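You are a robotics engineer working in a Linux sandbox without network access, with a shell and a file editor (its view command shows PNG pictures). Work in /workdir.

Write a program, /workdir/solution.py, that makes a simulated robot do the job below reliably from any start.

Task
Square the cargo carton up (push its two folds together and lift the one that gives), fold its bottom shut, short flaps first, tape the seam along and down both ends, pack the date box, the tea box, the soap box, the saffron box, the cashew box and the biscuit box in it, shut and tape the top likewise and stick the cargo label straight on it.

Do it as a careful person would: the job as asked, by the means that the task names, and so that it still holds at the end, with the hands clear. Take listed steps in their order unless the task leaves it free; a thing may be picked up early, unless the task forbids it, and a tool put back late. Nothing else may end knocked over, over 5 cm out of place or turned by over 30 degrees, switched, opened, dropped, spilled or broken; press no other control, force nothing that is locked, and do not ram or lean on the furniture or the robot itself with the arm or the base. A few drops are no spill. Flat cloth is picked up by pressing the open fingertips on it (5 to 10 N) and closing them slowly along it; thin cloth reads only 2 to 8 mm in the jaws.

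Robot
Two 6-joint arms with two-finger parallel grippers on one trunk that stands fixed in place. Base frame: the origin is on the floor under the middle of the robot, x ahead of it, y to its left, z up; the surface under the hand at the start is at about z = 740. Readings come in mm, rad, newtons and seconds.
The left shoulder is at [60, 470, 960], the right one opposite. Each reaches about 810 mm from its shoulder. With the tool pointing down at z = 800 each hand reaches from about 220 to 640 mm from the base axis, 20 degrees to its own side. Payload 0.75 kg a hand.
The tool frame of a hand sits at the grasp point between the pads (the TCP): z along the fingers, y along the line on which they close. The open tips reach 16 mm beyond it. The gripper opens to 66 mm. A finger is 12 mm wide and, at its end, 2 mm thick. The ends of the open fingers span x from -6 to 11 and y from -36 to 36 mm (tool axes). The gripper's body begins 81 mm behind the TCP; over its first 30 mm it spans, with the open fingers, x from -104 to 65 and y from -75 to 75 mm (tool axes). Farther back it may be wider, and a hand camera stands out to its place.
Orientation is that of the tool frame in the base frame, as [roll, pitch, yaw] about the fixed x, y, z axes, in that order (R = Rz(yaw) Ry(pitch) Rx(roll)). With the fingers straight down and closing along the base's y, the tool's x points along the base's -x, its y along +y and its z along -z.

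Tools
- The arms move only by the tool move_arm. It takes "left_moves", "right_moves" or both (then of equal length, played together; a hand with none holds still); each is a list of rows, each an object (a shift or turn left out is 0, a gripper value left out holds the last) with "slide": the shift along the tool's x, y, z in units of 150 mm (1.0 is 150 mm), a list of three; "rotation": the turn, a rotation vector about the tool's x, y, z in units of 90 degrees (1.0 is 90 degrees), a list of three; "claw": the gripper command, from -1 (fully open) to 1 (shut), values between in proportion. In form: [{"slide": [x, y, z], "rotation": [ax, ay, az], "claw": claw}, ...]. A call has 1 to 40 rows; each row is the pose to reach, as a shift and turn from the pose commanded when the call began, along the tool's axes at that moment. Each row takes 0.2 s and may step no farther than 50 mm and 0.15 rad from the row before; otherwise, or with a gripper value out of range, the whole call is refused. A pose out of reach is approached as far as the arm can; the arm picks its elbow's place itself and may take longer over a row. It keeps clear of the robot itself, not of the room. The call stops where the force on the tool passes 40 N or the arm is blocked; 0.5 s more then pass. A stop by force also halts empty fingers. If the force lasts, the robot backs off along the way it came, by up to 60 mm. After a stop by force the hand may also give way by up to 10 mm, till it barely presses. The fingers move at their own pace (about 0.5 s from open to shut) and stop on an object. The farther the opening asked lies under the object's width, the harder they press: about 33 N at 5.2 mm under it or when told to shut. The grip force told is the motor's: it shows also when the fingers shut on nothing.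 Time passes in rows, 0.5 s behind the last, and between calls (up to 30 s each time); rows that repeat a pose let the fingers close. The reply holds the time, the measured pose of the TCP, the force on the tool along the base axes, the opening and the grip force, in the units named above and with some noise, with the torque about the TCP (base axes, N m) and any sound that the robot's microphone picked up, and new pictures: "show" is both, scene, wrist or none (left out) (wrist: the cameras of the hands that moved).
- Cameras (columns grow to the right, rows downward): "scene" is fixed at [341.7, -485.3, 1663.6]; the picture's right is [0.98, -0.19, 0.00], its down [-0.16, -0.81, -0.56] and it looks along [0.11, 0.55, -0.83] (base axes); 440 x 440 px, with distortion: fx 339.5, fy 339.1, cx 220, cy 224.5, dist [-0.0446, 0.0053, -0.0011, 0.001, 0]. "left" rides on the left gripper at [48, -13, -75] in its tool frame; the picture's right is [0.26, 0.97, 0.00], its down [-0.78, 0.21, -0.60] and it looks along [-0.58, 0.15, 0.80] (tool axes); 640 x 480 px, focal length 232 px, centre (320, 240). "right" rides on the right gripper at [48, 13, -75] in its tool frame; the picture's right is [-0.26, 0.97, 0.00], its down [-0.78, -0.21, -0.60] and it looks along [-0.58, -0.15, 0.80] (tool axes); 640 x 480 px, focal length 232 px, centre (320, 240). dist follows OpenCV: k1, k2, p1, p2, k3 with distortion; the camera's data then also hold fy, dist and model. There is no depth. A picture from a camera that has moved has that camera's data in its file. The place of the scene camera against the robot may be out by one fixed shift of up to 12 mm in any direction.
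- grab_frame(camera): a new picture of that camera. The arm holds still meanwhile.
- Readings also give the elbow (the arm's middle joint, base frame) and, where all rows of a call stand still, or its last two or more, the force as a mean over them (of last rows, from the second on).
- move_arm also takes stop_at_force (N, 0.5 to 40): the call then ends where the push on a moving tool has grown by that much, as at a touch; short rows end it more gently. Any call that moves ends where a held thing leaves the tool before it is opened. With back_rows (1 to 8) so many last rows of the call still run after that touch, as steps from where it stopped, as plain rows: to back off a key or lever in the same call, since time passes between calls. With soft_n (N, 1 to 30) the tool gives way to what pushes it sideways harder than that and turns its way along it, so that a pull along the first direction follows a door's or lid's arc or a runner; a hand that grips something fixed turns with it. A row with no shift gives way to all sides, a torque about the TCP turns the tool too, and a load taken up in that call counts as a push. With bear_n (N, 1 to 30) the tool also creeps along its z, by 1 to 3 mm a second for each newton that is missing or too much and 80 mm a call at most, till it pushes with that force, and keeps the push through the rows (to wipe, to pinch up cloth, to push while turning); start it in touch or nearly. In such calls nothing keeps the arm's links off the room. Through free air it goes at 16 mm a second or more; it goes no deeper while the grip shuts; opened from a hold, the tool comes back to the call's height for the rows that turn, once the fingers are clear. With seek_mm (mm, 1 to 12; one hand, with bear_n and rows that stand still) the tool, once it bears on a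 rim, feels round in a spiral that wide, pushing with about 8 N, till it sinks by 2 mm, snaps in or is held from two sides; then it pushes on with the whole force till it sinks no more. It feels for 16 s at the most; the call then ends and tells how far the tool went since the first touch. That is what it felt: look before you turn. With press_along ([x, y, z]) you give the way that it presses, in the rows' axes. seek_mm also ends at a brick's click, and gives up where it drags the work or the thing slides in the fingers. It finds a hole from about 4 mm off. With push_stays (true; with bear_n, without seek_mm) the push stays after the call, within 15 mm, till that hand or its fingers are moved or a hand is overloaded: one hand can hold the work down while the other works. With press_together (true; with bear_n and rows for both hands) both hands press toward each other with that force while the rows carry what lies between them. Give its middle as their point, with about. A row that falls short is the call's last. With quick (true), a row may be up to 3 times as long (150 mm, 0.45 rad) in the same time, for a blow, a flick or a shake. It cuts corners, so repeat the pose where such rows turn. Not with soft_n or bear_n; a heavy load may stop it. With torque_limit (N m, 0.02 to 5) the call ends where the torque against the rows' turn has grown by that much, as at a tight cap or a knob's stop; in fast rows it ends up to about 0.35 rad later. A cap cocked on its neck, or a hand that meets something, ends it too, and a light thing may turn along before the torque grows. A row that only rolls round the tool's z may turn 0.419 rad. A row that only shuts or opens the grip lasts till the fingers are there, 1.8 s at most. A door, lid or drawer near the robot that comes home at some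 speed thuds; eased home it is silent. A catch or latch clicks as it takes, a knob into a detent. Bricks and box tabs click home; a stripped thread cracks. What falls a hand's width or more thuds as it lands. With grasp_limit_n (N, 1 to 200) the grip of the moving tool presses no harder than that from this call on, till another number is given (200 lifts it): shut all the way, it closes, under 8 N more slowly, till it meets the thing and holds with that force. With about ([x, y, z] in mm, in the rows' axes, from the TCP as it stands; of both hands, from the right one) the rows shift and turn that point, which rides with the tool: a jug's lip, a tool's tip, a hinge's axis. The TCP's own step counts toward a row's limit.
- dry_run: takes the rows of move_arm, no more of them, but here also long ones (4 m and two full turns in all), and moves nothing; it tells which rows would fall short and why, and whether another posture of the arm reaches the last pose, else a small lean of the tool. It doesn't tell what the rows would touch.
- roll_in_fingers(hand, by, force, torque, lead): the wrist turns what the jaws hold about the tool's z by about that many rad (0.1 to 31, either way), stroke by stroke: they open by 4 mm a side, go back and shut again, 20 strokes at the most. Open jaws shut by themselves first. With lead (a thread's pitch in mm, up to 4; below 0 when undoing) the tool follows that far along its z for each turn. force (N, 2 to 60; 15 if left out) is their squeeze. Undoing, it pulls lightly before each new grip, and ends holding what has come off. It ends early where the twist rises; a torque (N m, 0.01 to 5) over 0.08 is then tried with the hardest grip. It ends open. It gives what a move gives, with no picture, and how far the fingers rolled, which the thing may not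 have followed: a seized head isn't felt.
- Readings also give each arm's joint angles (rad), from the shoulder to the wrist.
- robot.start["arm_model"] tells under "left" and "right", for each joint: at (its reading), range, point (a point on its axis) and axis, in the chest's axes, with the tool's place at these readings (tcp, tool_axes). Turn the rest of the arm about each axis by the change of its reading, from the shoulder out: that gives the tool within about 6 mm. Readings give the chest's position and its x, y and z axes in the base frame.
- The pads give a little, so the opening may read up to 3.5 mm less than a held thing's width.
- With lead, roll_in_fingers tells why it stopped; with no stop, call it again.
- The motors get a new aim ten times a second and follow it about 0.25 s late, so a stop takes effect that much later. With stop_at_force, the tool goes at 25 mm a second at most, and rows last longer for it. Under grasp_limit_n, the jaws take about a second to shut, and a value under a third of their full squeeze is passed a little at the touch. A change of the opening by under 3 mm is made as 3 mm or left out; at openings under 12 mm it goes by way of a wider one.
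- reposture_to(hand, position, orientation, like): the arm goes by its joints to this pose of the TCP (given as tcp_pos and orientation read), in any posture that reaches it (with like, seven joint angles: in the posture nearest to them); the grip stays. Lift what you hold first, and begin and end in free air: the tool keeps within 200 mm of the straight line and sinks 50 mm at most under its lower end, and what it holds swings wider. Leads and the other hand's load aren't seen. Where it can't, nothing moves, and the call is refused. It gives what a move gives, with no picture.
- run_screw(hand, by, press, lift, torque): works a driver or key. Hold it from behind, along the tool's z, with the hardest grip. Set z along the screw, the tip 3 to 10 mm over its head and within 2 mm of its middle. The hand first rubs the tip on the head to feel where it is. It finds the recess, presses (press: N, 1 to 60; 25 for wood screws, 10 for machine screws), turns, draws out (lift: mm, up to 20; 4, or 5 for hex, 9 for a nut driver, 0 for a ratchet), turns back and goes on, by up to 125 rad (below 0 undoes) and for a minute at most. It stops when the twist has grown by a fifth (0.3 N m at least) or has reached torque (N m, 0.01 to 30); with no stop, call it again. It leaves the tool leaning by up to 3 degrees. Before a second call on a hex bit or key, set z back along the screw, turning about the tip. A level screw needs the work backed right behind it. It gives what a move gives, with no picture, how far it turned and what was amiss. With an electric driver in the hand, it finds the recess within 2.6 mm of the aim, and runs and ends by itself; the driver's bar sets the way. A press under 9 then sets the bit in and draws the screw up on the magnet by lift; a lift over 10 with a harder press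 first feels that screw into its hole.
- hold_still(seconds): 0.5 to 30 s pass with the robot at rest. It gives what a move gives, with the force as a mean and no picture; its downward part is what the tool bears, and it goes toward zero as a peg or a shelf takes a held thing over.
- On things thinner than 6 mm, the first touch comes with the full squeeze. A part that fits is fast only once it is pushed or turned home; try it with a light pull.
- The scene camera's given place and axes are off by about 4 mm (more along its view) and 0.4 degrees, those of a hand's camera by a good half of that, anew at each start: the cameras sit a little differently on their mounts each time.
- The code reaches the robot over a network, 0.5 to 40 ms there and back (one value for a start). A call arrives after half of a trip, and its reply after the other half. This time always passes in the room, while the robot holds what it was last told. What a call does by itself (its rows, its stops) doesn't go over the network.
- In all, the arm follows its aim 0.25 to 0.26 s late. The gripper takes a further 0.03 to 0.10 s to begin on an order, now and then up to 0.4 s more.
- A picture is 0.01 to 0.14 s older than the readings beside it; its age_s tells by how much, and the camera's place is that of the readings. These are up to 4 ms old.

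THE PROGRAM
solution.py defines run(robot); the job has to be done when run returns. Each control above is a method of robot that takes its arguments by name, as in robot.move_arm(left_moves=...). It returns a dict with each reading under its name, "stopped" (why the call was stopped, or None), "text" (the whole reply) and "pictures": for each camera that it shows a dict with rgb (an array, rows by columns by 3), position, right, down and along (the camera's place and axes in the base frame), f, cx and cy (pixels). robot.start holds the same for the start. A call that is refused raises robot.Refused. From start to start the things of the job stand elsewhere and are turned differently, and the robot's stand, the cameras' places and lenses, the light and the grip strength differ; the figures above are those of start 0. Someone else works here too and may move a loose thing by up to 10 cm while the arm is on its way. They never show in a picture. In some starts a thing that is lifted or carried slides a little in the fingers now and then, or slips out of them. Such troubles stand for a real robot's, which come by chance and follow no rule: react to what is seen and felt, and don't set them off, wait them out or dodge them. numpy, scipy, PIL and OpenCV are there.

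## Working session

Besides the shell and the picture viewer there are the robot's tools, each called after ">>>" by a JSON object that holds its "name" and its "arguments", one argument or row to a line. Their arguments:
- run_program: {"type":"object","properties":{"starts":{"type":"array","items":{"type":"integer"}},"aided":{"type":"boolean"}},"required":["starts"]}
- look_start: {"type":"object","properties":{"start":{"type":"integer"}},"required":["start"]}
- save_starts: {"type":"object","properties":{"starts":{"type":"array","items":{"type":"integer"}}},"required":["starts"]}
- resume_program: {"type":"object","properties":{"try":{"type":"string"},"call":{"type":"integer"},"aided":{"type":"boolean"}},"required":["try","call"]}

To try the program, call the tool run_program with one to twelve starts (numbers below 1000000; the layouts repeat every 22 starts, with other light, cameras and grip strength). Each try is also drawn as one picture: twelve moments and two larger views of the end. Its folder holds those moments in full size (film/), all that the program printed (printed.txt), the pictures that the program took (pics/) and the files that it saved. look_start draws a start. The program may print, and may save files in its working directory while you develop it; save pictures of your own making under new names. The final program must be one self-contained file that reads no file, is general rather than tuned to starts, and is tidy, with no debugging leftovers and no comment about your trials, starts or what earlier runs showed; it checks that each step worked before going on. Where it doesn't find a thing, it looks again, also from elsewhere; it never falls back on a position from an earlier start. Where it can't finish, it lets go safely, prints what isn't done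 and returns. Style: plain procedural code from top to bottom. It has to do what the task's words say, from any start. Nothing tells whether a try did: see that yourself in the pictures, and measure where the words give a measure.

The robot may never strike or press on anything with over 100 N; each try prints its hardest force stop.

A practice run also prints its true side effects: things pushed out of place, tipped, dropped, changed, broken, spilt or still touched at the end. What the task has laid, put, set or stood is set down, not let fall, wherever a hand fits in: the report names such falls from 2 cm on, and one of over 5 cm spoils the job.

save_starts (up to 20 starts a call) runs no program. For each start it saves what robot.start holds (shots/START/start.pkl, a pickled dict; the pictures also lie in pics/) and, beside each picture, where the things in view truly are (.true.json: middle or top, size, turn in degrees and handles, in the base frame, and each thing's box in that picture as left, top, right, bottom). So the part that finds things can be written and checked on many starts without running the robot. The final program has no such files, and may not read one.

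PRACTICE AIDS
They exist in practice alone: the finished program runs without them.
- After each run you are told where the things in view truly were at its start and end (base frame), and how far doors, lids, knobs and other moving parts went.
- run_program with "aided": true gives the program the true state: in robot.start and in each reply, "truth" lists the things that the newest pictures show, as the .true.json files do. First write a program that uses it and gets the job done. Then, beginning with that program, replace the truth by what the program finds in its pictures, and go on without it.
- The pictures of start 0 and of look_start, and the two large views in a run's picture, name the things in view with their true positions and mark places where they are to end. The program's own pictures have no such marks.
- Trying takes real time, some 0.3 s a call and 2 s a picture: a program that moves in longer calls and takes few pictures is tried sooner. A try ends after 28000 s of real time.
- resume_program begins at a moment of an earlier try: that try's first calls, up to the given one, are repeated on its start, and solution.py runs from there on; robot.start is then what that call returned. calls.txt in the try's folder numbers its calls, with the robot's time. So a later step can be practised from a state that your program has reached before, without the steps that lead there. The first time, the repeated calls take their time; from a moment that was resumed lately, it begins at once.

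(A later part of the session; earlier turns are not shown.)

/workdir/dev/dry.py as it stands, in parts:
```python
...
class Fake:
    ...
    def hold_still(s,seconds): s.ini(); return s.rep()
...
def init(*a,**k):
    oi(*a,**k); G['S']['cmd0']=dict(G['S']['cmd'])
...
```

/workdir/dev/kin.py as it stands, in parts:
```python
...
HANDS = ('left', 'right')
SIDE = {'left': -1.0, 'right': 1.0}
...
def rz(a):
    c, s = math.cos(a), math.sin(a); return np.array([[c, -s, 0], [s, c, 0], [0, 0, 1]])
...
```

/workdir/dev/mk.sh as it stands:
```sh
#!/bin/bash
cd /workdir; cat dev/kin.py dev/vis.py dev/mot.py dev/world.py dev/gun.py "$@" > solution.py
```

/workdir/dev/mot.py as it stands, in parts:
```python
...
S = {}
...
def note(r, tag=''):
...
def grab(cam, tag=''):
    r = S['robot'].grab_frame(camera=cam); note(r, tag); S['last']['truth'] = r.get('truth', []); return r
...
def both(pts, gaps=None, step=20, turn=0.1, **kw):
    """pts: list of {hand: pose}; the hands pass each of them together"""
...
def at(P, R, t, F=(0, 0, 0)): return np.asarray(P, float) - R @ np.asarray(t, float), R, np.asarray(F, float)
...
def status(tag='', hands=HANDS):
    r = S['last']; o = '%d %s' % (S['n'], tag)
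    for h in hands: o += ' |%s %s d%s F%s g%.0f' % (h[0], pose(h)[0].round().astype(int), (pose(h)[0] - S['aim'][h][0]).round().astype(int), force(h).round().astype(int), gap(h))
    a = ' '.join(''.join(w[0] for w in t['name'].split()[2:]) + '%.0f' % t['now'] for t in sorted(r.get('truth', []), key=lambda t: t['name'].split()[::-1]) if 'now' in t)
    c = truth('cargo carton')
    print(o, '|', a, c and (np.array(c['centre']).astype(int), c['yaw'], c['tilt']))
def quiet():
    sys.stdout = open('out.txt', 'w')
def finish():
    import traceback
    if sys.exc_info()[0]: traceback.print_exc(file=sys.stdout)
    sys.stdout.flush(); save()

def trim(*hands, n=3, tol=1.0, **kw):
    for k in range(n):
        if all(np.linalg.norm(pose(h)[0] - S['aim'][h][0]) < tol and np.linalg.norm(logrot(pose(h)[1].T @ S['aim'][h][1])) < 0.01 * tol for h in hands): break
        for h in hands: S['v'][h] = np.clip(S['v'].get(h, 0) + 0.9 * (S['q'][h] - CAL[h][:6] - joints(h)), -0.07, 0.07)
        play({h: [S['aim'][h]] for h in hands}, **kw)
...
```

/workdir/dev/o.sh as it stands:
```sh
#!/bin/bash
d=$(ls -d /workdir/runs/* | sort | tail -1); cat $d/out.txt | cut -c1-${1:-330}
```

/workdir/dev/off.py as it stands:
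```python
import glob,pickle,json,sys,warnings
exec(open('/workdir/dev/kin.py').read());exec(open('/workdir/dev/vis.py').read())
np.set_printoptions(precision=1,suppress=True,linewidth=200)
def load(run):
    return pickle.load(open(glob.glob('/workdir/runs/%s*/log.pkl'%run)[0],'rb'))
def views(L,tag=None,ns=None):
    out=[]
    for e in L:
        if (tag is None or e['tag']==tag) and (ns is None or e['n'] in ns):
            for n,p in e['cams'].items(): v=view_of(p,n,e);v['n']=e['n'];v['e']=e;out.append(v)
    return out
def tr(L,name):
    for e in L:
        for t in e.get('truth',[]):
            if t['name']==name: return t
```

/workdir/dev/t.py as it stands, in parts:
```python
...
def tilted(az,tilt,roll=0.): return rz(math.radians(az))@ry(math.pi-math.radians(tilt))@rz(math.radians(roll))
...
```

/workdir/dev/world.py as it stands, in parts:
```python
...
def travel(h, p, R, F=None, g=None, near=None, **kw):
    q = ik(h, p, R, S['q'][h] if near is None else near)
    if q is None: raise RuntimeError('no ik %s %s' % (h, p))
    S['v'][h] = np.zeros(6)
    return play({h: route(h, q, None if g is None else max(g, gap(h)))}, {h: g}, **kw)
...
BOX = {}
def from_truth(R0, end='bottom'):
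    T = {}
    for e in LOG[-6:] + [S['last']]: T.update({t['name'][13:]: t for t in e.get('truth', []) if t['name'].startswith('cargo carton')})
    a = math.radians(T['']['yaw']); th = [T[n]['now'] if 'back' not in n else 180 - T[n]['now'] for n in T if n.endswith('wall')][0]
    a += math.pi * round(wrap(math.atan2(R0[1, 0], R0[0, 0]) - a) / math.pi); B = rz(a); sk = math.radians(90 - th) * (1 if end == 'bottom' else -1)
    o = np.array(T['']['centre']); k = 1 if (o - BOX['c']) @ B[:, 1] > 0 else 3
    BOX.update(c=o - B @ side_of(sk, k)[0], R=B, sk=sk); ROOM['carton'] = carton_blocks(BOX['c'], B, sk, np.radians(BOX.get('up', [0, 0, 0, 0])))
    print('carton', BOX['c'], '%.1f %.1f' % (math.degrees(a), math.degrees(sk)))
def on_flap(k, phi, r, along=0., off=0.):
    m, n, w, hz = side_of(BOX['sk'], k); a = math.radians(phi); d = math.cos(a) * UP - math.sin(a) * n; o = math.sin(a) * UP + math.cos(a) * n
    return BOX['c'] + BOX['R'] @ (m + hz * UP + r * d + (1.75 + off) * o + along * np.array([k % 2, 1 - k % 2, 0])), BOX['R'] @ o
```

>>> {"name": "resume_program", "arguments": {
  "try": "040_start18",
  "call": 178,
  "aided": true
}}

```text
start 18: the program ran to its end; ended at 425 s after 16 calls; force stops 0; side effects: parcel gun is still touched; picture: runs/042_start18/film.png
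truly, at the start (base frame, mm): cargo carton middle [383.0, 102.0, 742.0], turned -86.0 degrees; date box middle [331.0, 334.0, 758.0], turned 96.0 degrees; cargo carton inside top [339.0, 99.0, 828.0], turned -86.0 degrees; tea box middle [611.0, 442.0, 760.0], turned 66.0 degrees; soap box middle [308.0, 450.0, 755.0], turned -153.0 degrees; saffron box middle [509.0, 342.0, 751.0], turned -74.0 degrees; cashew box middle [619.0, 307.0, 759.0], turned 99.0 degrees; biscuit box middle [452.0, 475.0, 757.0], turned -20.0 degrees; cargo label middle [292.0, -286.0, 815.0], turned -101.0 degrees; cargo carton back bottom flap middle [300.0, -74.0, 752.0], turned to 0.0 degrees (shut 90.0, open 0.0); cargo carton back wall middle [394.0, -68.0, 752.0], turned to 178.0 degrees (shut 90.0, open 0.0); cargo carton front bottom flap middle [289.0, 96.0, 742.0], turned to 0.0 degrees (shut 90.0, open 0.0); cargo carton left bottom flap middle [291.0, 131.0, 749.0], turned to 0.0 degrees (shut 90.0, open 0.0); cargo carton left wall middle [381.0, 137.0, 749.0], turned to 2.0 degrees (shut 90.0, open 0.0); cargo carton back top flap middle [488.0, -62.0, 752.0], turned to 0.0 degrees (shut 90.0, open 0.0); cargo carton front top flap middle [477.0, 108.0, 742.0], turned to 0.0 degrees (shut 90.0, open 0.0)
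truly, at the end (base frame, mm): date box middle [331.0, 334.0, 758.0], turned 96.0 degrees; cargo carton inside top [400.0, 44.0, 921.0], turned -22.0 degrees; tea box middle [611.0, 442.0, 760.0], turned 66.0 degrees; soap box middle [308.0, 450.0, 755.0], turned -153.0 degrees; saffron box middle [509.0, 342.0, 751.0], turned -74.0 degrees; cashew box middle [619.0, 307.0, 759.0], turned 99.0 degrees; biscuit box middle [452.0, 475.0, 757.0], turned -20.0 degrees; cargo label middle [290.0, -285.0, 815.0], turned -99.0 degrees; red tape gun middle [362.0, -205.0, 1189.0], turned 137.0 degrees; cargo carton left wall middle [284.0, 92.0, 876.0], turned to 92.1 degrees (shut 90.0, open 0.0); cargo carton left bottom flap middle [325.0, 77.0, 923.0], turned to 90.0 degrees (shut 90.0, open 0.0); cargo carton back bottom flap middle [410.0, 87.0, 927.0], turned to 90.1 degrees (shut 90.0, open 0.0); cargo carton back wall middle [427.0, 127.0, 876.0], turned to 87.9 degrees (shut 90.0, open 0.0); cargo carton left top flap middle [284.0, 92.0, 787.0], turned to 0.0 degrees (shut 90.0, open 0.0); cargo carton front bottom flap middle [383.0, 4.0, 927.0], turned to 90.3 degrees (shut 90.0, open 0.0); cargo carton back top flap middle [427.0, 127.0, 783.0], turned to 0.5 degrees (shut 90.0, open 0.0)
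truly, parts that move: cargo carton back bottom flap turns from 90 (shut) to 0 (open) degrees: 0 at the start, 0 to 90.1 on the way, 90.1 at the end; cargo carton back wall turns from 90 (shut) to 0 (open) degrees: 178 at the start, 87.9 to 178 on the way, 87.9 at the end; cargo carton front bottom flap turns from 90 (shut) to 0 (open) degrees: 0 at the start, 0 to 90.3 on the way, 90.3 at the end; cargo carton left bottom flap turns from 90 (shut) to 0 (open) degrees: 0 at the start, 0 to 90 on the way, 90 at the end; cargo carton left wall turns from 90 (shut) to 0 (open) degrees: 2 at the start, 2 to 92.1 on the way, 92.1 at the end; cargo carton back top flap turns from 90 (shut) to 0 (open) degrees: 0 at the start, -3.3 to 0.5 on the way, 0.5 at the end; cargo carton front top flap turns from 90 (shut) to 0 (open) degrees: 0 at the start, 0 to 0 on the way, 0 at the end; cargo carton left top flap turns from 90 (shut) to 0 (open) degrees: 0 at the start, 0 to 0 on the way, 0 at the end
```

```bash
cd /workdir; dev/o.sh; python3 dev/up.py - 3 left:g 280,90,915 220
```

```text
179 (183, 10, 104, 0, 0, 4) roller [185.  -1.  10.] phi 103 lean 0 F [-1. -4. -1.] gap 21.7 handle [-6. -4.  3.] ([366.0, -36.0, 876.0], -22.0, 90) lbf90 bbf90 fbf90 ltf0
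181 (183, -15, 104, 0, 0, 4) roller [186.  -1. -15.] phi 103 lean 1 F [-0. -4. -3.] gap 21.7 handle [-5. -3.  3.] ([366.0, -36.0, 876.0], -22.0, 90) lbf90 bbf90 fbf90 ltf0
183 (183, -25, 104, 0, 0, 4) roller [186.   0. -21.] phi 103 lean 1 F [ 1. -2. -2.] gap 21.7 handle [-5. -4.  4.] ([366.0, -36.0, 876.0], -22.0, 90) lbf90 bbf90 fbf90 ltf0
185 (183, -33, 104, 0, 0, 4) roller [187.  -1. -26.] phi 104 lean 1 F [-0. -3. -0.] gap 21.7 handle [-5. -4.  4.] ([366.0, -36.0, 876.0], -22.0, 90) lbf90 bbf90 fbf90 ltf0
187 (183, -40, 104, 0, 0, 4) roller [189.  -7. -25.] phi 104 lean 2 F [ 1. -4.  3.] gap 21.7 handle [-5. -4.  4.] ([367.0, -36.0, 876.0], -22.0, 90) lbf90 bbf90 fbf90 ltf0
189 (190, 40, 115, 0, 0, 4) roller [193.   5.  40.] phi 114 lean 0 F [ 0.  5. -6.] gap 21.7 handle [-6. -5.  3.] ([367.0, -36.0, 876.0], -22.0, 90) lbf90 bbf90 fbf90 ltf0
191  !! None ['heard: snap']
/workdir/runs/042_start18 8 (1440, 1152)
```

View /workdir/v.png

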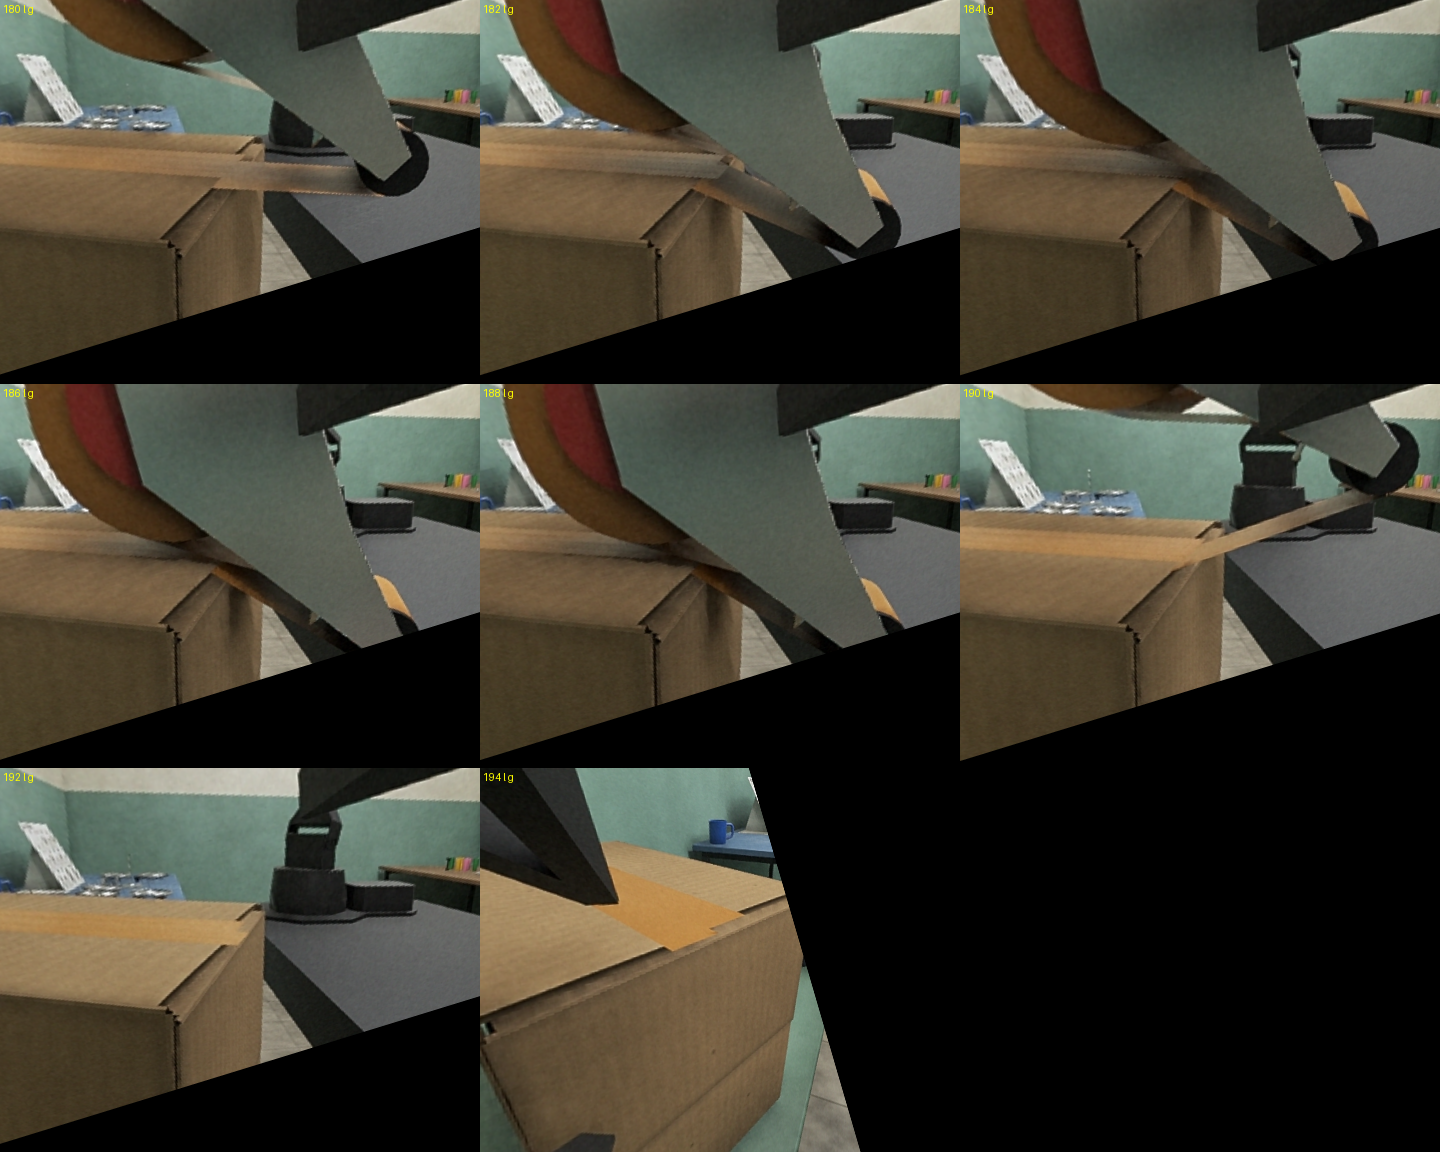

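```bash
cd /workdir
cat dev/e16.py dev/e17.py dev/e19.py dev/e18.py; for r in 031 032 034 035; do echo == $r; cat runs/${r}*/out.txt | cut -c1-260; done; ls -l --time-style=full-iso runs | tail -14
```

```text
def run(robot):
    init(robot,('030',40)); quiet()
    try:
        c=np.array([363.2,-13.5,876.]); B=rz(math.radians(91)); sk=math.radians(7.7)
        ROOM['carton']=carton_blocks(c,B,sk)
        print([b[0] for b in ROOM['carton'][::3]])
        def fp(k,phi,r,tilt,F=0,off=0):
            m,n,w,hz=side_of(sk,k); a=math.radians(phi); d=math.cos(a)*UP-math.sin(a)*n; o=math.sin(a)*UP+math.cos(a)*n
            N=B@n; R=tilted(math.degrees(math.atan2(-N[1],-N[0])),tilt,0)
            return at(c+B@(m+hz*UP+r*d+(2+off)*o),R,[-2,0,16],-F*(B@o))
        K={'left':0,'right':2}
        for h in HANDS: travel(h,*fp(K[h],0,65,45,off=25),g=0)
        trim('left','right',n=2,show='both',tag='f'); status()
        for phi in (0,10,20,35,50,70,90):
            both([{h:fp(K[h],phi,65,45) for h in HANDS}],step=5,show='scene',tag='f'); status(str(phi))
        both([{h:fp(K[h],phi,65,45,off=5) for h in HANDS} for phi in (70,50,30,10)],step=8,show='scene',tag='f'); status()
    finally: finish()
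def run(robot):
    init(robot,('031',52)); quiet()
    try:
        c=np.array([356,-18.5,876.]); B=rz(math.radians(92)); sk=math.radians(3.1)
        ROOM['carton']=carton_blocks(c,B,sk,np.radians([42,0,42,0]))
        def fp(k,phi,r,tilt,F=0,off=0):
            m,n,w,hz=side_of(sk,k); a=math.radians(phi); d=math.cos(a)*UP-math.sin(a)*n; o=math.sin(a)*UP+math.cos(a)*n
            N=B@n; R=tilted(math.degrees(math.atan2(-N[1],-N[0])),tilt,180)
            return at(c+B@(m+hz*UP+r*d+(2+off)*o),R,[4,0,16],-F*(B@o))
        K={'left':0,'right':2}
        for h in HANDS: travel(h,*fp(K[h],42,70,25,off=25),g=0)
        trim('left','right',n=2); status()
        def sweep(a,b,F): both([{h:fp(K[h],phi,70,np.interp(phi,[40,140],[25,17]),F,off=0 if F else 4) for h in HANDS} for phi in np.linspace(a,b,int(abs(b-a)/10)+1)],step=8,show='scene',tag='f'); status('%d'%b)
        sweep(42,90,6); sweep(90,110,6); sweep(110,50,0); sweep(50,130,6); sweep(130,145,6); sweep(145,60,0)
    finally: finish()
def run(robot):
    init(robot,('031',52)); quiet()
    try:
        BOX.update(c=np.array([356,-18.5,876.]),up=[42,0,42,0]); from_truth(rz(1.57))
        K={'left':0,'right':2}
        def fp(h,phi,F=0,off=0):
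            P,o=on_flap(K[h],phi,70,0,off); return at(P,BOX['R']@tilted(180-90*K[h],np.interp(phi,[40,140],[25,17]),180),[4,0,16],-F*o)
        def ang():
            r=grab('scene'); return [t['now'] for t in r['truth'] if 'bottom' in t['name'] and 't b' in t['name'] and 'front' not in t['name']]+[t['now'] for t in r['truth'] if 'back' in t['name'] and 'top' not in t['name']]
        def wait(s):
            r=S['last']=robot.hold_still(seconds=s); note(r,'wait')
        for h in HANDS: travel(h,*fp(h,42,off=25),g=0)
        trim('left','right',n=2); back=35
        for top,hold,step in ((78,0,45),(78,0,4),(78,30,45),(78,0,45),(110,0,45),(110,0,4),(110,30,45),(110,0,45),(143,0,45),(143,0,4),(143,10,4),(143,30,4),(143,0,4),(100,0,45)):
            both([{h:fp(h,phi,6) for h in HANDS} for phi in np.linspace(back+10,top,5)],step=10)
            if hold: wait(hold)
            a=ang(); back=top*0.4
            both([{h:fp(h,phi,0,4) for h in HANDS} for phi in np.linspace(top,back,4)[1:]],step=step,turn=0.14)
            print(top,hold,step,a,ang())
    finally: finish()
def run(robot):
    init(robot,('035',116)); quiet()
    try:
        BOX.update(c=np.array([356,-18.5,876.]),up=[90,0,90,0]); from_truth(rz(1.57))
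        both([{h:(S['aim'][h][0]+[0,-40*SIDE[h],90],S['aim'][h][1]) for h in HANDS}])
        travel('right',[400,-300,1050],tilted(20,20,0),g=0)
        def hold(c,B,out=0):
            R=B@frame([-0.42,0,-0.9],[1,0,0]); return at(c+B@[10,-86.75,112]-out*R[:,2],R,[2,0,0])
        c,B=BOX['c'],BOX['R']
        travel('left',*hold(c,B,55),g=36); trim('left',n=1); line('left',*hold(c,B)); grip('left',0,4)
        c2=np.array([410,40,876.]); B2=rz(math.radians(150))
        play({'left':poly('left',[hold(c+[10,20,25],B),hold(c2+[0,0,25],B2),hold(c2-[0,0,6],B2)],12)})
        grip('left',36,4); line('left',*hold(c2,B2,60),show='scene',tag='f'); BOX['c']=c2; from_truth(B2); status()
        B=BOX['R']
        def fp(h,phi,F=0,off=0):
            if h=='right':
                P,o=on_flap(1,phi,70,np.interp(phi,[25,75],[0,-35]),off); return at(P,B@tilted(-90,45,0),[-2,0,16],-F*o)
            P,o=on_flap(3,phi,np.interp(phi,[30,90],[66,53]),np.interp(phi,[25,75],[0,70]),off)
            return at(P,B@tilted(180,np.interp(phi,[30,90],[20,40]),0),[0,33,16],-F*o*np.interp(phi,[70,90],[1.2,2]))
        travel('right',*fp('right',0,off=25),g=0); p,R,F=fp('left',0,off=20); travel('left',p+[0,0,45],R,g=66); line('left',p,R)
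        trim('left','right',n=2)
        for a,b in ((0,30),(40,60),(70,90)):
            both([{h:fp(h,phi,min(phi/3,8)) for h in HANDS} for phi in range(a,b+1,10)],step=5,show='scene',tag='f'); status(str(b)); print(clearance('left',S['q']['left'],without=['carton']))
        line('right',S['aim']['right'][0]+[-20,-40,70],show='both',tag='f'); status()
    finally: finish()
== 031
[array([361.3, 108.2, 876. ]), array([277. ,  -3.6, 876. ]), array([ 365.1, -135.2,  876. ]), array([449.4, -23.4, 876. ])]
44  |l [365 148 997] d[ 0  0 -1] F[-2  1 -1] g0 |r [ 360 -175  998] d[0 0 0] F[ 2  0 -2] g0 | bbf0 fbf0 lbf0 rbf0 bw98 lw82 rw82 (array([277,  -4, 876]), -89.0, 90)
45 0 |l [364 127 996] d[ 1  4 -2] F[-3  2 -1] g0 |r [ 362 -152 1004] d[-1 -2  7] F[-3 -2  0] g0 | bbf0 fbf0 lbf0 rbf0 bw98 lw82 rw82 (array([277,  -4, 876]), -89.0, 90)
46 10 |l [367 119 994] d[ 5  8 -3] F[-4  4  1] g0 |r [ 366 -143 1004] d[ 2 -4  7] F[-3 -4  0] g0 | bbf0 fbf0 lbf6 rbf8 bw98 lw82 rw82 (array([277,  -3, 876]), -89.0, 90)
47 20 |l [370 111 992] d[ 9 11 -3] F[-3  6  1] g0 |r [ 370 -134 1002] d[ 4 -6  7] F[-3 -7  0] g0 | bbf0 fbf0 lbf13 rbf15 bw98 lw82 rw82 (array([277,  -3, 876]), -89.0, 90)
48 35 |l [371  99 985] d[12 13 -2] F[-3  9  2] g0 |r [ 372 -120  996] d[ 4 -7  9] F[-4 -8  2] g0 | bbf-2 fbf-1 lbf26 rbf28 bw98 lw82 rw82 (array([277,  -4, 876]), -89.0, 90)
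49 50 |l [370  86 977] d[13 13  1] F[-1  8  3] g0 |r [ 374 -106  986] d[ 5 -6 10] F[-3 -8  2] g0 | bbf-4 fbf-4 lbf41 rbf42 bw97 lw83 rw83 (array([277,  -5, 876]), -88.0, 90)
50 70 |l [373  73 964] d[17 12  7] F[-1  8  9] g0 |r [377 -94 970] d[ 7 -6 13] F[-4 -8  5] g0 | bbf-6 fbf-5 lbf61 rbf63 bw95 lw85 rw85 (array([280, -10, 876]), -88.0, 90)
51 90 |l [374  64 948] d[19  8 13] F[ 1  6 10] g0 |r [378 -81 954] d[ 7  2 19] F[ 0 -3  5] g0 | bbf-1 fbf-2 lbf83 rbf82 bw92 lw88 rw88 (array([279, -16, 876]), -89.0, 90)
52  |l [366 114 993] d[ 3 -3 -5] F[ 4 -3  0] g0 |r [ 365 -138 1004] d[1 6 6] F[3 3 0] g0 | bbf-1 fbf-2 lbf42 rbf41 bw93 lw87 rw87 (array([269, -17, 876]), -88.0, 90)
== 032
56  |l [ 351   85 1006] d[-1 -2  0] F[-1 -1  0] g0 |r [ 361 -124 1005] d[1 0 0] F[-2 -3  0] g0 | bbf-1 fbf-2 lbf42 rbf41 bw93 lw87 rw87 (array([269, -17, 876]), -88.0, 90)
57 90 |l [353  46 935] d[ 3  3 -3] F[-2  4  3] g0 |r [365 -84 935] d[ 4 -4 -3] F[-1 -3  4] g0 | bbf-2 fbf-2 lbf94 rbf96 bw92 lw88 rw88 (array([273, -17, 876]), -88.0, 90)
58 110 |l [356  48 915] d[5 2 0] F[-1  0  4] g0 |r [368 -85 915] d[ 7 -2  1] F[0 0 4] g0 | bbf-2 fbf-2 lbf112 rbf115 bw92 lw88 rw88 (array([274, -17, 876]), -88.0, 90)
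59 50 |l [353  59 979] d[ 2 -5 -6] F[ 3 -2  0] g0 |r [365 -96 981] d[ 4  4 -5] F[2 3 0] g0 | bbf-2 fbf-2 lbf59 rbf60 bw92 lw88 rw88 (array([271, -17, 876]), -88.0, 90)
60 130 |l [353  57 894] d[2 0 1] F[ 0 -3  3] g0 |r [365 -93 894] d[4 1 1] F[1 2 2] g0 | lbf131 rbf134 ltf0 rtf-0 bw92 lw88 rw88 (array([275, -17, 876]), -88.0, 90)
61 145 |l [354  66 883] d[ 3 -4  2] F[ 1 -8  7] g0 |r [364 -99 885] d[3 8 4] F[ 2  8 10] g0 | lbf143 rbf143 ltf0 rtf-0 bw92 lw88 rw88 (array([275, -17, 876]), -88.0, 90)
62 60 |l [353  51 970] d[ 2 -5 -6] F[ 3 -4  1] g0 |r [365 -89 971] d[ 4  3 -5] F[2 2 0] g0 | bbf-2 fbf-2 lbf78 rbf78 bw92 lw88 rw88 (array([273, -17, 876]), -88.0, 90)
== 034
carton [361.7 -17.4 876. ] 92.0 2.3
held [('left bottom flap', 143.2), ('right bottom flap', 142.6)] [ 1.1 -8.   6.4] [1.4 7.3 8.9]
0 166.9 [('right bottom flap', 96.0), ('left bottom flap', 95.0)]
0 166.9 [('right bottom flap', 96.0), ('left bottom flap', 95.0)]
0.5 168.0 [('right bottom flap', 96.0), ('left bottom flap', 95.0)]
3 171.5 [('right bottom flap', 96.0), ('left bottom flap', 95.0)]
10 182.1 [('right bottom flap', 96.0), ('left bottom flap', 95.0)]
held [('left bottom flap', 142.5), ('right bottom flap', 142.6)] [ 1.9 -8.5  8.3] [3.8 8.2 8.7]
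0 187.6 [('right bottom flap', 86.9), ('left bottom flap', 87.2)]
0 187.6 [('right bottom flap', 86.9), ('left bottom flap', 87.2)]
0.5 188.7 [('right bottom flap', 86.9), ('left bottom flap', 87.2)]
3 192.3 [('right bottom flap', 86.9), ('left bottom flap', 87.2)]
10 202.9 [('right bottom flap', 86.9), ('left bottom flap', 87.2)]
held [('left bottom flap', 142.7), ('right bottom flap', 142.6)] [ 1.  -8.9  7.9] [ 1.5  8.6 10. ]
0 208.3 [('right bottom flap', 86.9), ('left bottom flap', 87.2)]
0 208.3 [('right bottom flap', 86.9), ('left bottom flap', 87.2)]
0.5 209.4 [('right bottom flap', 86.9), ('left bottom flap', 87.2)]
3 213.0 [('right bottom flap', 86.9), ('left bottom flap', 87.2)]
10 223.6 [('right bottom flap', 86.9), ('left bottom flap', 87.2)]
== 035
carton [355.7 -18.6 876. ] 92.0 3.1
78 0 45 [82.3, 82.4, -1.5, 92.4] [43.0, 43.7, -1.5, 92.5]
78 0 4 [82.0, 81.9, -1.5, 92.4] [44.9, 45.2, -1.5, 92.7]
78 30 45 [83.1, 83.0, -1.5, 92.4] [48.7, 48.8, -1.5, 92.4]
78 0 45 [83.5, 83.1, -1.5, 92.3] [48.8, 48.7, -1.5, 92.6]
110 0 45 [114.5, 81.5, 92.0, -1.5] [48.8, 58.6, -1.5, 92.2]
110 0 4 [114.8, 112.7, 92.3, -1.5] [59.4, 62.7, -1.5, 92.3]
110 30 45 [117.7, 116.8, 92.2, -1.4] [70.9, 70.3, -1.4, 92.3]
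110 0 45 [115.4, 113.3, 92.2, -1.4] [70.9, 70.3, -1.4, 92.3]
143 0 45 [142.7, 142.8, 92.2] [79.0, 77.9, -1.4, 92.3]
143 0 4 [143.0, 142.9, 92.3] [82.0, 81.4, -1.4, 92.1]
143 10 4 [142.9, 143.0, 92.1] [86.9, 86.9, -1.4, 92.1]
143 30 4 [142.9, 143.1, 92.0] [87.1, 86.9, -1.4, 92.2]
143 0 4 [142.9, 143.1, 92.3] [87.0, 87.1, -1.4, 92.2]
100 0 45 [106.5, 105.7, 92.3, -1.4] [93.0, 92.3, -1.4, 92.3]
drwxr-xr-x 4 agent agent 4096 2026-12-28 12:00:04.974605824 +0000 029_start18
drwxr-xr-x 4 agent agent 4096 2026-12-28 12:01:54.662610450 +0000 030_start18
drwxr-xr-x 4 agent agent 4096 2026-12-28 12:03:39.750614883 +0000 031_start18
drwxr-xr-x 4 agent agent 4096 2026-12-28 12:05:35.222619753 +0000 032_start18
drwxr-xr-x 4 agent agent 4096 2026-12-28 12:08:39.026627506 +0000 033_start18
drwxr-xr-x 4 agent agent 4096 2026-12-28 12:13:11.050638979 +0000 034_start18
drwxr-xr-x 4 agent agent 4096 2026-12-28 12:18:33.258652570 +0000 035_start18
drwxr-xr-x 4 agent agent 4096 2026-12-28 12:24:09.874666767 +0000 036_start18
drwxr-xr-x 4 agent agent 4096 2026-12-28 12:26:23.326672396 +0000 037_start18
drwxr-xr-x 4 agent agent 4096 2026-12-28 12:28:27.646677640 +0000 038_start18
drwxr-xr-x 4 agent agent 4096 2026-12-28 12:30:01.690681606 +0000 039_start18
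drwxr-xr-x 4 agent agent 4096 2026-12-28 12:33:16.194689810 +0000 040_start18
drwxr-xr-x 4 agent agent 4096 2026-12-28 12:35:21.962695115 +0000 041_start18
drwxr-xr-x 4 agent agent 4096 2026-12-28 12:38:26.538702900 +0000 042_start18
```

```bash
cd /workdir; cat > dev/e24.py <<'E'
def run(robot):
    init(robot,('031',52)); quiet()
    try:
        BOX.update(c=np.array([356,-18.5,876.]),up=[42,0,42,0]); from_truth(rz(1.57))
        K={'left':0,'right':2}
        def fp(h,phi,F=0,off=0):
            P,o=on_flap(K[h],phi,70,0,off); return at(P,BOX['R']@tilted(180-90*K[h],np.interp(phi,[40,140],[25,17]),180),[4,0,16],-F*o)
        def ang():
            r=grab('scene'); return [t['now'] for t in r['truth'] if 'bottom' in t['name']]
        def wait(s):
            for i in range(s//30):
                r=S['last']=robot.hold_still(seconds=30); note(r,'wait')
        for h in HANDS: travel(h,*fp(h,42,off=25),g=0)
        trim('left','right',n=2); back=35
        for top,hold in ((78,30),(78,30),(78,60),(78,120),(78,240)):
            both([{h:fp(h,phi,6) for h in HANDS} for phi in np.linspace(back+10,top,5)],step=10)
            t=time.time(); wait(hold); t=time.time()-t
            a=ang(); back=top*0.4
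            both([{h:fp(h,phi,0,4) for h in HANDS} for phi in np.linspace(top,back,4)[1:]],step=20,turn=0.14)
            print(top,hold,round(t),a,ang())
        wait(120); print('later',ang())
        both([{h:(S['aim'][h][0]+[0,-40*SIDE[h],90],S['aim'][h][1]) for h in HANDS}])
        K={'left':3,'right':1}
        def fo(h,phi,F=0,off=0):
            P,o=on_flap(K[h],phi,72,0,-3.5-off); return at(P,tilted(90*SIDE[h],40,0),[-2,0,16],F*o)
        for h in HANDS:
            p,R,F=fo(h,0,0,22); travel(h,p+[0,0,40],R,g=0)
        both([{h:fo(h,0,0,22) for h in HANDS}]); trim('left','right',n=2,show='both',tag='f'); status()
        a=0
        for b in (-30,-60,-90,-115):
            both([{h:fo(h,phi,min(-phi/6,7)) for h in HANDS} for phi in np.linspace(a,b,4)],step=6,show='scene',tag='f'); status(str(b)); a=b
        both([{h:fo(h,phi,0,4) for h in HANDS} for phi in np.linspace(-115,-30,6)],step=10,show='both',tag='f'); status('back')
    finally: finish()
E
dev/mk.sh dev/e24.py; python3 dev/dry.py 18 -v | grep -v '^[0-9]' | tail -20
```

```text
  dry 79 right 12 [ 48.  19.  90.  16.  56. 126.] min q4 56
  dry 89 left 5 [ 45.  12.  89.  25.  59. 133.] min q4 57
  dry 89 right 5 [ 43.  10.  93.  19.  60. 122.] min q4 57
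later [40.8, 42.1, -1.1, -1.5]
  dry 96 left 5 [ 41.   5.  81.  24.  75. 134.] min q4 62
  dry 96 right 5 [ 38.   4.  84.  18.  76. 123.] min q4 63
  dry 97 left 25 [ 43.  29.  58.  36.  64. -51.] min q4 64
  dry 98 right 25 [ 55.   7.  93.  27.  48. -49.] min q4 48
  dry 99 left 3 [ 43.  29.  65.  39.  58. -55.] min q4 58
  dry 99 right 3 [ 55.   9.  98.  30.  42. -54.] min q4 42
  dry 100 left 13 [ 37.  41.  47.  38.  65. -55.] min q4 59
  dry 100 right 13 [ 64.   3. 108.  28.  36. -48.] min q4 36
  dry 101 left 10 [ 35.  49.  40.  38.  68. -56.] min q4 65
  dry 101 right 10 [ 67.   3. 114.  29.  30. -48.] min q4 30
  dry 102 left 10 [ 36.  52.  41.  40.  65. -59.] min q4 65
  dry 102 right 10 [ 68.   6. 118.  35.  23. -54.] min q4 23
  dry 103 left 7 [ 37.  51.  48.  42.  60. -63.] min q4 60
  dry 103 right 7 [ 66.  10. 120.  45.  18. -65.] min q4 18
  dry 104 left 19 [ 38.  40.  48.  38.  65. -55.] min q4 60
  dry 104 right 19 [ 62.   3. 107.  28.  36. -48.] min q4 18
```

>>> {"name": "resume_program", "arguments": {
  "try": "031_start18",
  "call": 52,
  "aided": true
}}

```text
start 18: the program ran to its end; ended at 784 s after 56 calls; force stops 0; side effects: none; picture: runs/043_start18/film.png
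truly, at the start (base frame, mm): cargo carton middle [383.0, 102.0, 742.0], turned -86.0 degrees; date box middle [331.0, 334.0, 758.0], turned 96.0 degrees; cargo carton inside top [339.0, 99.0, 828.0], turned -86.0 degrees; tea box middle [611.0, 442.0, 760.0], turned 66.0 degrees; soap box middle [308.0, 450.0, 755.0], turned -153.0 degrees; saffron box middle [509.0, 342.0, 751.0], turned -74.0 degrees; cashew box middle [619.0, 307.0, 759.0], turned 99.0 degrees; biscuit box middle [452.0, 475.0, 757.0], turned -20.0 degrees; cargo label middle [292.0, -286.0, 815.0], turned -101.0 degrees; cargo carton back bottom flap middle [300.0, -74.0, 752.0], turned to 0.0 degrees (shut 90.0, open 0.0); cargo carton back wall middle [394.0, -68.0, 752.0], turned to 178.0 degrees (shut 90.0, open 0.0); cargo carton front bottom flap middle [289.0, 96.0, 742.0], turned to 0.0 degrees (shut 90.0, open 0.0); cargo carton left bottom flap middle [291.0, 131.0, 749.0], turned to 0.0 degrees (shut 90.0, open 0.0); cargo carton left wall middle [381.0, 137.0, 749.0], turned to 2.0 degrees (shut 90.0, open 0.0); cargo carton back top flap middle [488.0, -62.0, 752.0], turned to 0.0 degrees (shut 90.0, open 0.0); cargo carton front top flap middle [477.0, 108.0, 742.0], turned to 0.0 degrees (shut 90.0, open 0.0)
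truly, at the end (base frame, mm): cargo carton middle [269.0, -24.0, 876.0], turned -100.0 degrees; date box middle [331.0, 334.0, 758.0], turned 96.0 degrees; cargo carton inside top [355.0, -38.0, 921.0], turned -100.0 degrees; tea box middle [611.0, 442.0, 760.0], turned 66.0 degrees; soap box middle [308.0, 450.0, 755.0], turned -153.0 degrees; saffron box middle [509.0, 342.0, 751.0], turned -74.0 degrees; cashew box middle [619.0, 307.0, 759.0], turned 99.0 degrees; biscuit box middle [452.0, 475.0, 757.0], turned -20.0 degrees; cargo label middle [290.0, -285.0, 815.0], turned -99.0 degrees; cargo carton front bottom flap middle [231.0, -17.0, 945.0], turned to -65.5 degrees (shut 90.0, open 0.0); cargo carton back bottom flap middle [482.0, -34.0, 943.0], turned to -67.8 degrees (shut 90.0, open 0.0); cargo carton back wall middle [443.0, -27.0, 876.0], turned to 81.5 degrees (shut 90.0, open 0.0); cargo carton left bottom flap middle [376.0, 62.0, 951.0], turned to 49.8 degrees (shut 90.0, open 0.0); cargo carton right bottom flap middle [337.0, -112.0, 951.0], turned to 50.5 degrees (shut 90.0, open 0.0); cargo carton left wall middle [376.0, 95.0, 876.0], turned to 98.5 degrees (shut 90.0, open 0.0); cargo carton right wall middle [336.0, -146.0, 876.0], turned to 98.5 degrees (shut 90.0, open 0.0)
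truly, parts that move: cargo carton back bottom flap turns from 90 (shut) to 0 (open) degrees: 0 at the start, -128.9 to 1 on the way, -67.8 at the end; cargo carton back wall turns from 90 (shut) to 0 (open) degrees: 178 at the start, 45 to 178 on the way, 81.5 at the end; cargo carton front bottom flap turns from 90 (shut) to 0 (open) degrees: 0 at the start, -122.3 to 0.1 on the way, -65.5 at the end; cargo carton left bottom flap turns from 90 (shut) to 0 (open) degrees: 0 at the start, 0 to 84.7 on the way, 49.8 at the end; cargo carton left wall turns from 90 (shut) to 0 (open) degrees: 2 at the start, 2 to 135 on the way, 98.5 at the end; cargo carton back top flap turns from 90 (shut) to 0 (open) degrees: 0 at the start, -0.5 to 2.2 on the way, 0.1 at the end; cargo carton front top flap turns from 90 (shut) to 0 (open) degrees: 0 at the start, 0 to 2.3 on the way, 1.6 at the end; cargo carton left top flap turns from 90 (shut) to 0 (open) degrees: 0 at the start, 0 to 0 on the way, 0 at the end
```

```bash
cd /workdir; dev/o.sh; python3 dev/mont.py - 4 0.8 scene:f
```

```text
carton [355.7 -18.6 876. ] 92.0 3.1
78 30 33 [84.0, 83.3, -1.5, -1.5] [49.4, 48.9, -1.5, -1.5]
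78 30 32 [84.3, 83.5, -1.5, -1.5] [49.6, 49.0, -1.5, -1.5]
78 60 66 [84.6, 84.1, -1.5, -1.5] [49.8, 49.5, -1.5, -1.5]
78 120 124 [85.0, 84.7, -1.4, -1.4] [50.0, 49.9, -1.4, -1.4]
78 240 285 [85.7, 84.7, -1.3, -1.4] [50.5, 49.9, -1.3, -1.4]
later [50.5, 49.9, -1.3, -1.4]
103  |l [ 417   -9 1005] d[-2  0 -5] F[-2  1 -1] g0 |r [ 293  -29 1009] d[ 0 -1 -1] F[ 0 -1  1] g0 | bbf-1 fbf-1 lbf50 rbf50 bw93 lw87 rw87 (array([279, -17, 876]), -87.0, 90)
104 -30 |l [ 461  -20 1002] d[-16 -13   1] F[-12   4   3] g0 |r [244 -33 997] d[ 9 -3 -4] F[11  4  5] g0 | bbf-25 fbf-23 lbf50 rbf50 bw77 lw103 rw103 (array([267, -27, 876]), -102.0, 90)
105 -60 |l [498 -10 968] d[-6 -4 -7] F[-9  6  3] g0 |r [211 -33 969] d[ 4 -2 -6] F[5 3 5] g0 | bbf-69 fbf-68 lbf50 rbf50 bw77 lw103 rw103 (array([265, -27, 876]), -101.0, 90)
106 -90 |l [506 -12 930] d[-9 -6 -9] F[ 0 -1  4] g0 |r [201 -34 937] d[ 4 -3 -3] F[1 1 7] g0 | bbf-102 fbf-101 lbf50 rbf50 btf-0 ftf2 bw77 (array([265, -27, 876]), -101.0, 90)
107 -115 |l [505  -6 893] d[ -4   0 -16] F[ 8 -4  5] g0 |r [197 -30 907] d[-6  1 -2] F[-2  1  5] g0 | bbf-129 fbf-122 lbf68 rbf65 btf0 ftf2 bw77 (array([266, -27, 876]), -101.0, 90)
108 back |l [475  -9 990] d[  2  -1 -13] F[ 7 -6  2] g0 |r [231 -32 995] d[-7 -2 -8] F[-2 -2 -1] g0 | bbf-68 fbf-66 lbf50 rbf50 bw82 lw98 rw98 (array([269, -24, 876]), -100.0, 90)
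/workdir/runs/043_start18 7 (1408, 704)
```

View /workdir/v.png

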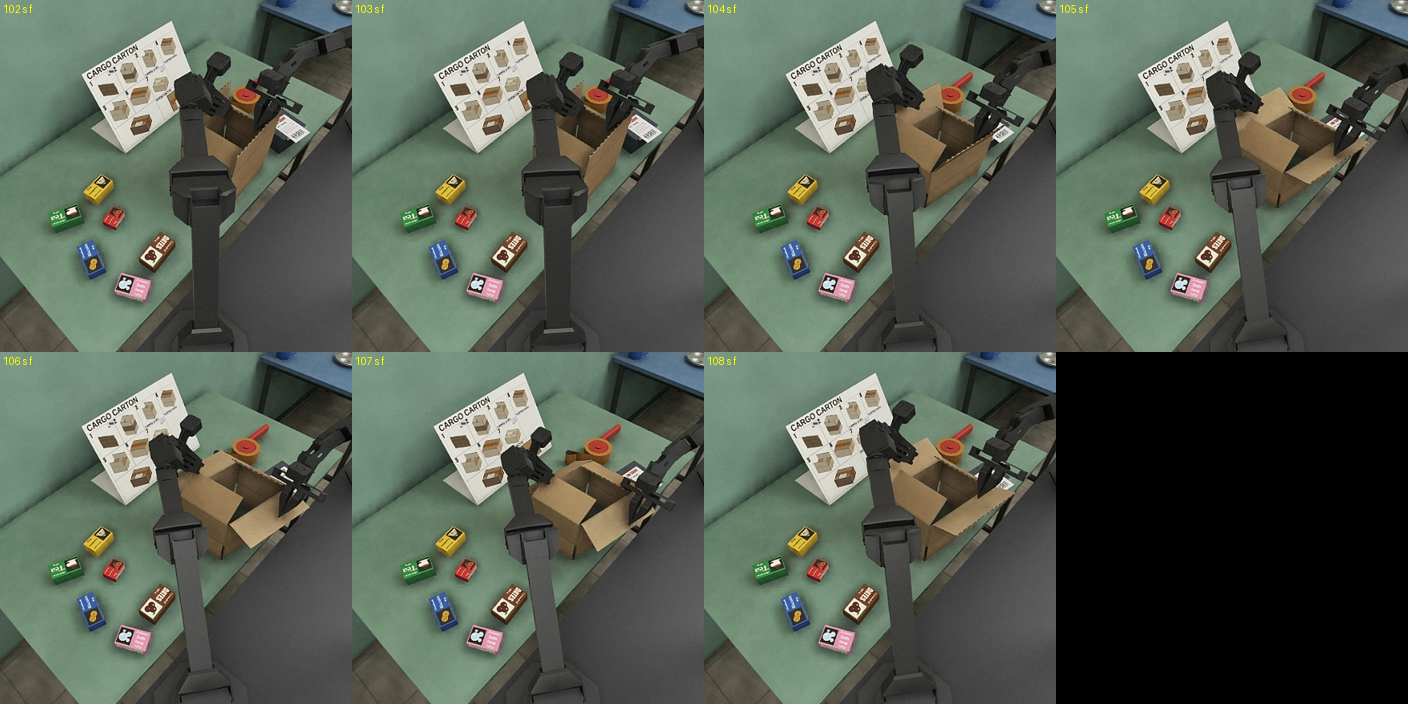

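```bash
cd /workdir
ls -l --time-style=full-iso runs | awk '{print $7,$9}' | cut -c1-8,19- | head -30 | tr '\n' ' '
cat > dev/e25.py <<'E'
def run(robot):
    init(robot,('043',108)); quiet()
    try:
        BOX.update(c=np.array([356,-25,876.]),up=[50,-66,50,-66]); from_truth(rz(1.57))
        def ang():
            r=grab('scene'); return sorted((t['name'].split()[2],t['now']) for t in r['truth'] if 'bottom' in t['name'] or 'back wall' in t['name'])
        both([{h:(S['aim'][h][0]+[0,-20*SIDE[h],60],S['aim'][h][1]) for h in HANDS}])
        K={'left':0,'right':2}
        def fb(h,phi,F=0,off=0):
            P,o=on_flap(K[h],phi,76,0,-3.5-off); return at(P,BOX['R']@tilted(90*K[h],np.interp(phi,[-30,50],[-20,-10]),90),[2,0,16],F*o)
        K2={'left':3,'right':1}
        def fi(h,phi,F=0,off=0):
            P,o=on_flap(K2[h],phi,72,0,off); return at(P,BOX['R']@tilted(180,40,0) if h=='left' else BOX['R']@tilted(0,40,0),[-2,0,16],-F*o)
        def fe(h,phi,F=0,off=0):
            P,o=on_flap(K2[h],phi,86,0,off); return at(P-[0,0,14],BOX['R']@tilted(180,30,0) if h=='left' else BOX['R']@tilted(0,30,0),[2,0,16],-F*o)
        for h in HANDS:
            p,R,F=fe(h,-66,0,0); travel(h,p+BOX['R']@[0,22*SIDE[h],40],R,g=0)
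        both([{h:(fe(h,-66)[0]+BOX['R']@[0,22*SIDE[h],-5],fe(h,-66)[1]) for h in HANDS}]); trim('left','right',n=1,show='scene',tag='f')
        for top in (-30,3):
            both([{h:fe(h,phi,5,4) for h in HANDS} for phi in np.linspace(-60,top,5)],step=8,show='scene',tag='f'); status(); a=ang()
            both([{h:fe(h,phi,0,14) for h in HANDS} for phi in np.linspace(top,-66,4)],step=12,show='scene',tag='f'); print(top,a,ang())
    finally: finish()
E
dev/mk.sh dev/e25.py; python3 dev/dry.py 18 -v | grep -v '^[0-9]' | tail -20
```

```text
  10:46:32 002_start1 10:48:04 003_start0 10:53:04 004_start0 11:06:59 005_start0 11:07:06 005_start18 11:10:45 006_start0 11:13:25 007_start0 11:15:03 008_start0 11:17:41 009_start0 11:20:59 010_start0 11:22:47 011_start0 11:24:26 012_start0 11:26:18 013_start0 11:30:03 014_start18 11:33:45 015_start18 11:34:52 016_start18 11:35:51 017_start18 11:37:36 018_start18 11:38:24 019_start18 11:40:12 020_start18 11:42:54 021_start18 11:44:22 022_start18 11:45:43 023_start0 11:49:37 024_start18 11:51:29 025_start18 11:53:33 026_start18 11:55:46 027_start18 11:57:36 028_start18 12:00:04 029_start18 carton [355.7 -26.5 876. ] -280.0 -8.5
  dry 109 left 4 [ 37.  37.  41.  39.  74. -52.] min q4 67
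  dry 109 right 4 [ 61.  -2. 102.  23.  46. -42.] min q4 38
Traceback (most recent call last):
  File "/workdir/solution.py", line 492, in run
    p,R,F=fe(h,-66,0,0); travel(h,p+BOX['R']@[0,22*SIDE[h],40],R,g=0)
                         ~~~~~~^^^^^^^^^^^^^^^^^^^^^^^^^^^^^^^^^^^^^^
  File "/workdir/solution.py", line 412, in travel
    if q is None: raise RuntimeError('no ik %s %s' % (h, p))
                  ^^^^^^^^^^^^^^^^^^^^^^^^^^^^^^^^^^^^^^^^^^
RuntimeError: no ik left [ 543.2  -40.5 1001. ]Traceback (most recent call last):
  File "/workdir/dev/dry.py", line 51, in <module>
    M['run'](Fake())
    ~~~~~~~~^^^^^^^^
  File "/workdir/solution.py", line 492, in run
    p,R,F=fe(h,-66,0,0); travel(h,p+BOX['R']@[0,22*SIDE[h],40],R,g=0)
                         ~~~~~~^^^^^^^^^^^^^^^^^^^^^^^^^^^^^^^^^^^^^^
  File "/workdir/solution.py", line 412, in travel
    if q is None: raise RuntimeError('no ik %s %s' % (h, p))
                  ^^^^^^^^^^^^^^^^^^^^^^^^^^^^^^^^^^^^^^^^^^
RuntimeError: no ik left [ 543.2  -40.5 1001. ]
```

```bash
cd /workdir; sed -i "s/BOX\['R'\]@tilted(180,30,0) if h=='left'/BOX['R']@tilted(190,52,0) if h=='left'/" dev/e25.py; dev/mk.sh dev/e25.py; python3 dev/dry.py 18 -v | grep -v '^[0-9]' | tail -20
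```

```text
carton [355.7 -26.5 876. ] -280.0 -8.5
  dry 109 left 4 [ 37.  37.  41.  39.  74. -52.] min q4 67
  dry 109 right 4 [ 61.  -2. 102.  23.  46. -42.] min q4 38
Traceback (most recent call last):
  File "/workdir/solution.py", line 492, in run
    p,R,F=fe(h,-66,0,0); travel(h,p+BOX['R']@[0,22*SIDE[h],40],R,g=0)
                         ~~~~~~^^^^^^^^^^^^^^^^^^^^^^^^^^^^^^^^^^^^^^
  File "/workdir/solution.py", line 412, in travel
    if q is None: raise RuntimeError('no ik %s %s' % (h, p))
                  ^^^^^^^^^^^^^^^^^^^^^^^^^^^^^^^^^^^^^^^^^^
RuntimeError: no ik left [542.1 -35.3 997.6]Traceback (most recent call last):
  File "/workdir/dev/dry.py", line 51, in <module>
    M['run'](Fake())
    ~~~~~~~~^^^^^^^^
  File "/workdir/solution.py", line 492, in run
    p,R,F=fe(h,-66,0,0); travel(h,p+BOX['R']@[0,22*SIDE[h],40],R,g=0)
                         ~~~~~~^^^^^^^^^^^^^^^^^^^^^^^^^^^^^^^^^^^^^^
  File "/workdir/solution.py", line 412, in travel
    if q is None: raise RuntimeError('no ik %s %s' % (h, p))
                  ^^^^^^^^^^^^^^^^^^^^^^^^^^^^^^^^^^^^^^^^^^
RuntimeError: no ik left [542.1 -35.3 997.6]
```

```bash
cd /workdir; sed -i "s/BOX\['R'\]@tilted(190,52,0) if h=='left' else BOX\['R'\]@tilted(0,30,0)/BOX['R']@tilted(180,40,0) if h=='left' else BOX['R']@tilted(0,50,0)/; s/K2={'left':3,'right':1}/K2={'left':1,'right':3}/; s/22\*SIDE\[h\],40/-22*SIDE[h],40/; s/22\*SIDE\[h\],-5/-22*SIDE[h],-5/" dev/e25.py; dev/mk.sh dev/e25.py; python3 dev/dry.py 18 -v | grep -v '^[0-9]' | tail -20
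```

```text
carton [355.7 -26.5 876. ] -280.0 -8.5
  dry 109 left 4 [ 37.  37.  41.  39.  74. -52.] min q4 67
  dry 109 right 4 [ 61.  -2. 102.  23.  46. -42.] min q4 38
  dry 110 left 17 [ 67.   4. 106.  38.  38. -50.] min q4 30
  dry 111 right 10 [ 32.  37.  61.  43.  52. -68.] min q4 47
  dry 112 left 3 [ 67.   7. 110.  45.  31. -58.] min q4 31
  dry 112 right 3 [ 32.  39.  66.  47.  48. -74.] min q4 48
  dry 113 left 12 [ 59.   9.  98.  41.  42. -56.] min q4 32
  dry 113 right 12 [ 37.  28.  76.  46.  46. -70.] min q4 46
  dry 115 left 9 [ 65.   9. 109.  47.  32. -61.] min q4 32
  dry 115 right 9 [ 33.  36.  72.  49.  45. -77.] min q4 45
-30 [('back', -67.8), ('back', 81.5), ('front', -65.5), ('left', 49.8), ('right', 50.5)] [('back', -67.8), ('back', 81.5), ('front', -65.5), ('left', 49.8), ('right', 50.5)]
  dry 117 left 15 [ 54.  14.  89.  40.  49. -58.] min q4 33
  dry 117 right 15 [ 42.  21.  85.  45.  42. -68.] min q4 42
  dry 119 left 12 [ 65.   9. 109.  47.  32. -61.] min q4 32
  dry 119 right 12 [ 33.  36.  72.  49.  45. -77.] min q4 42
```

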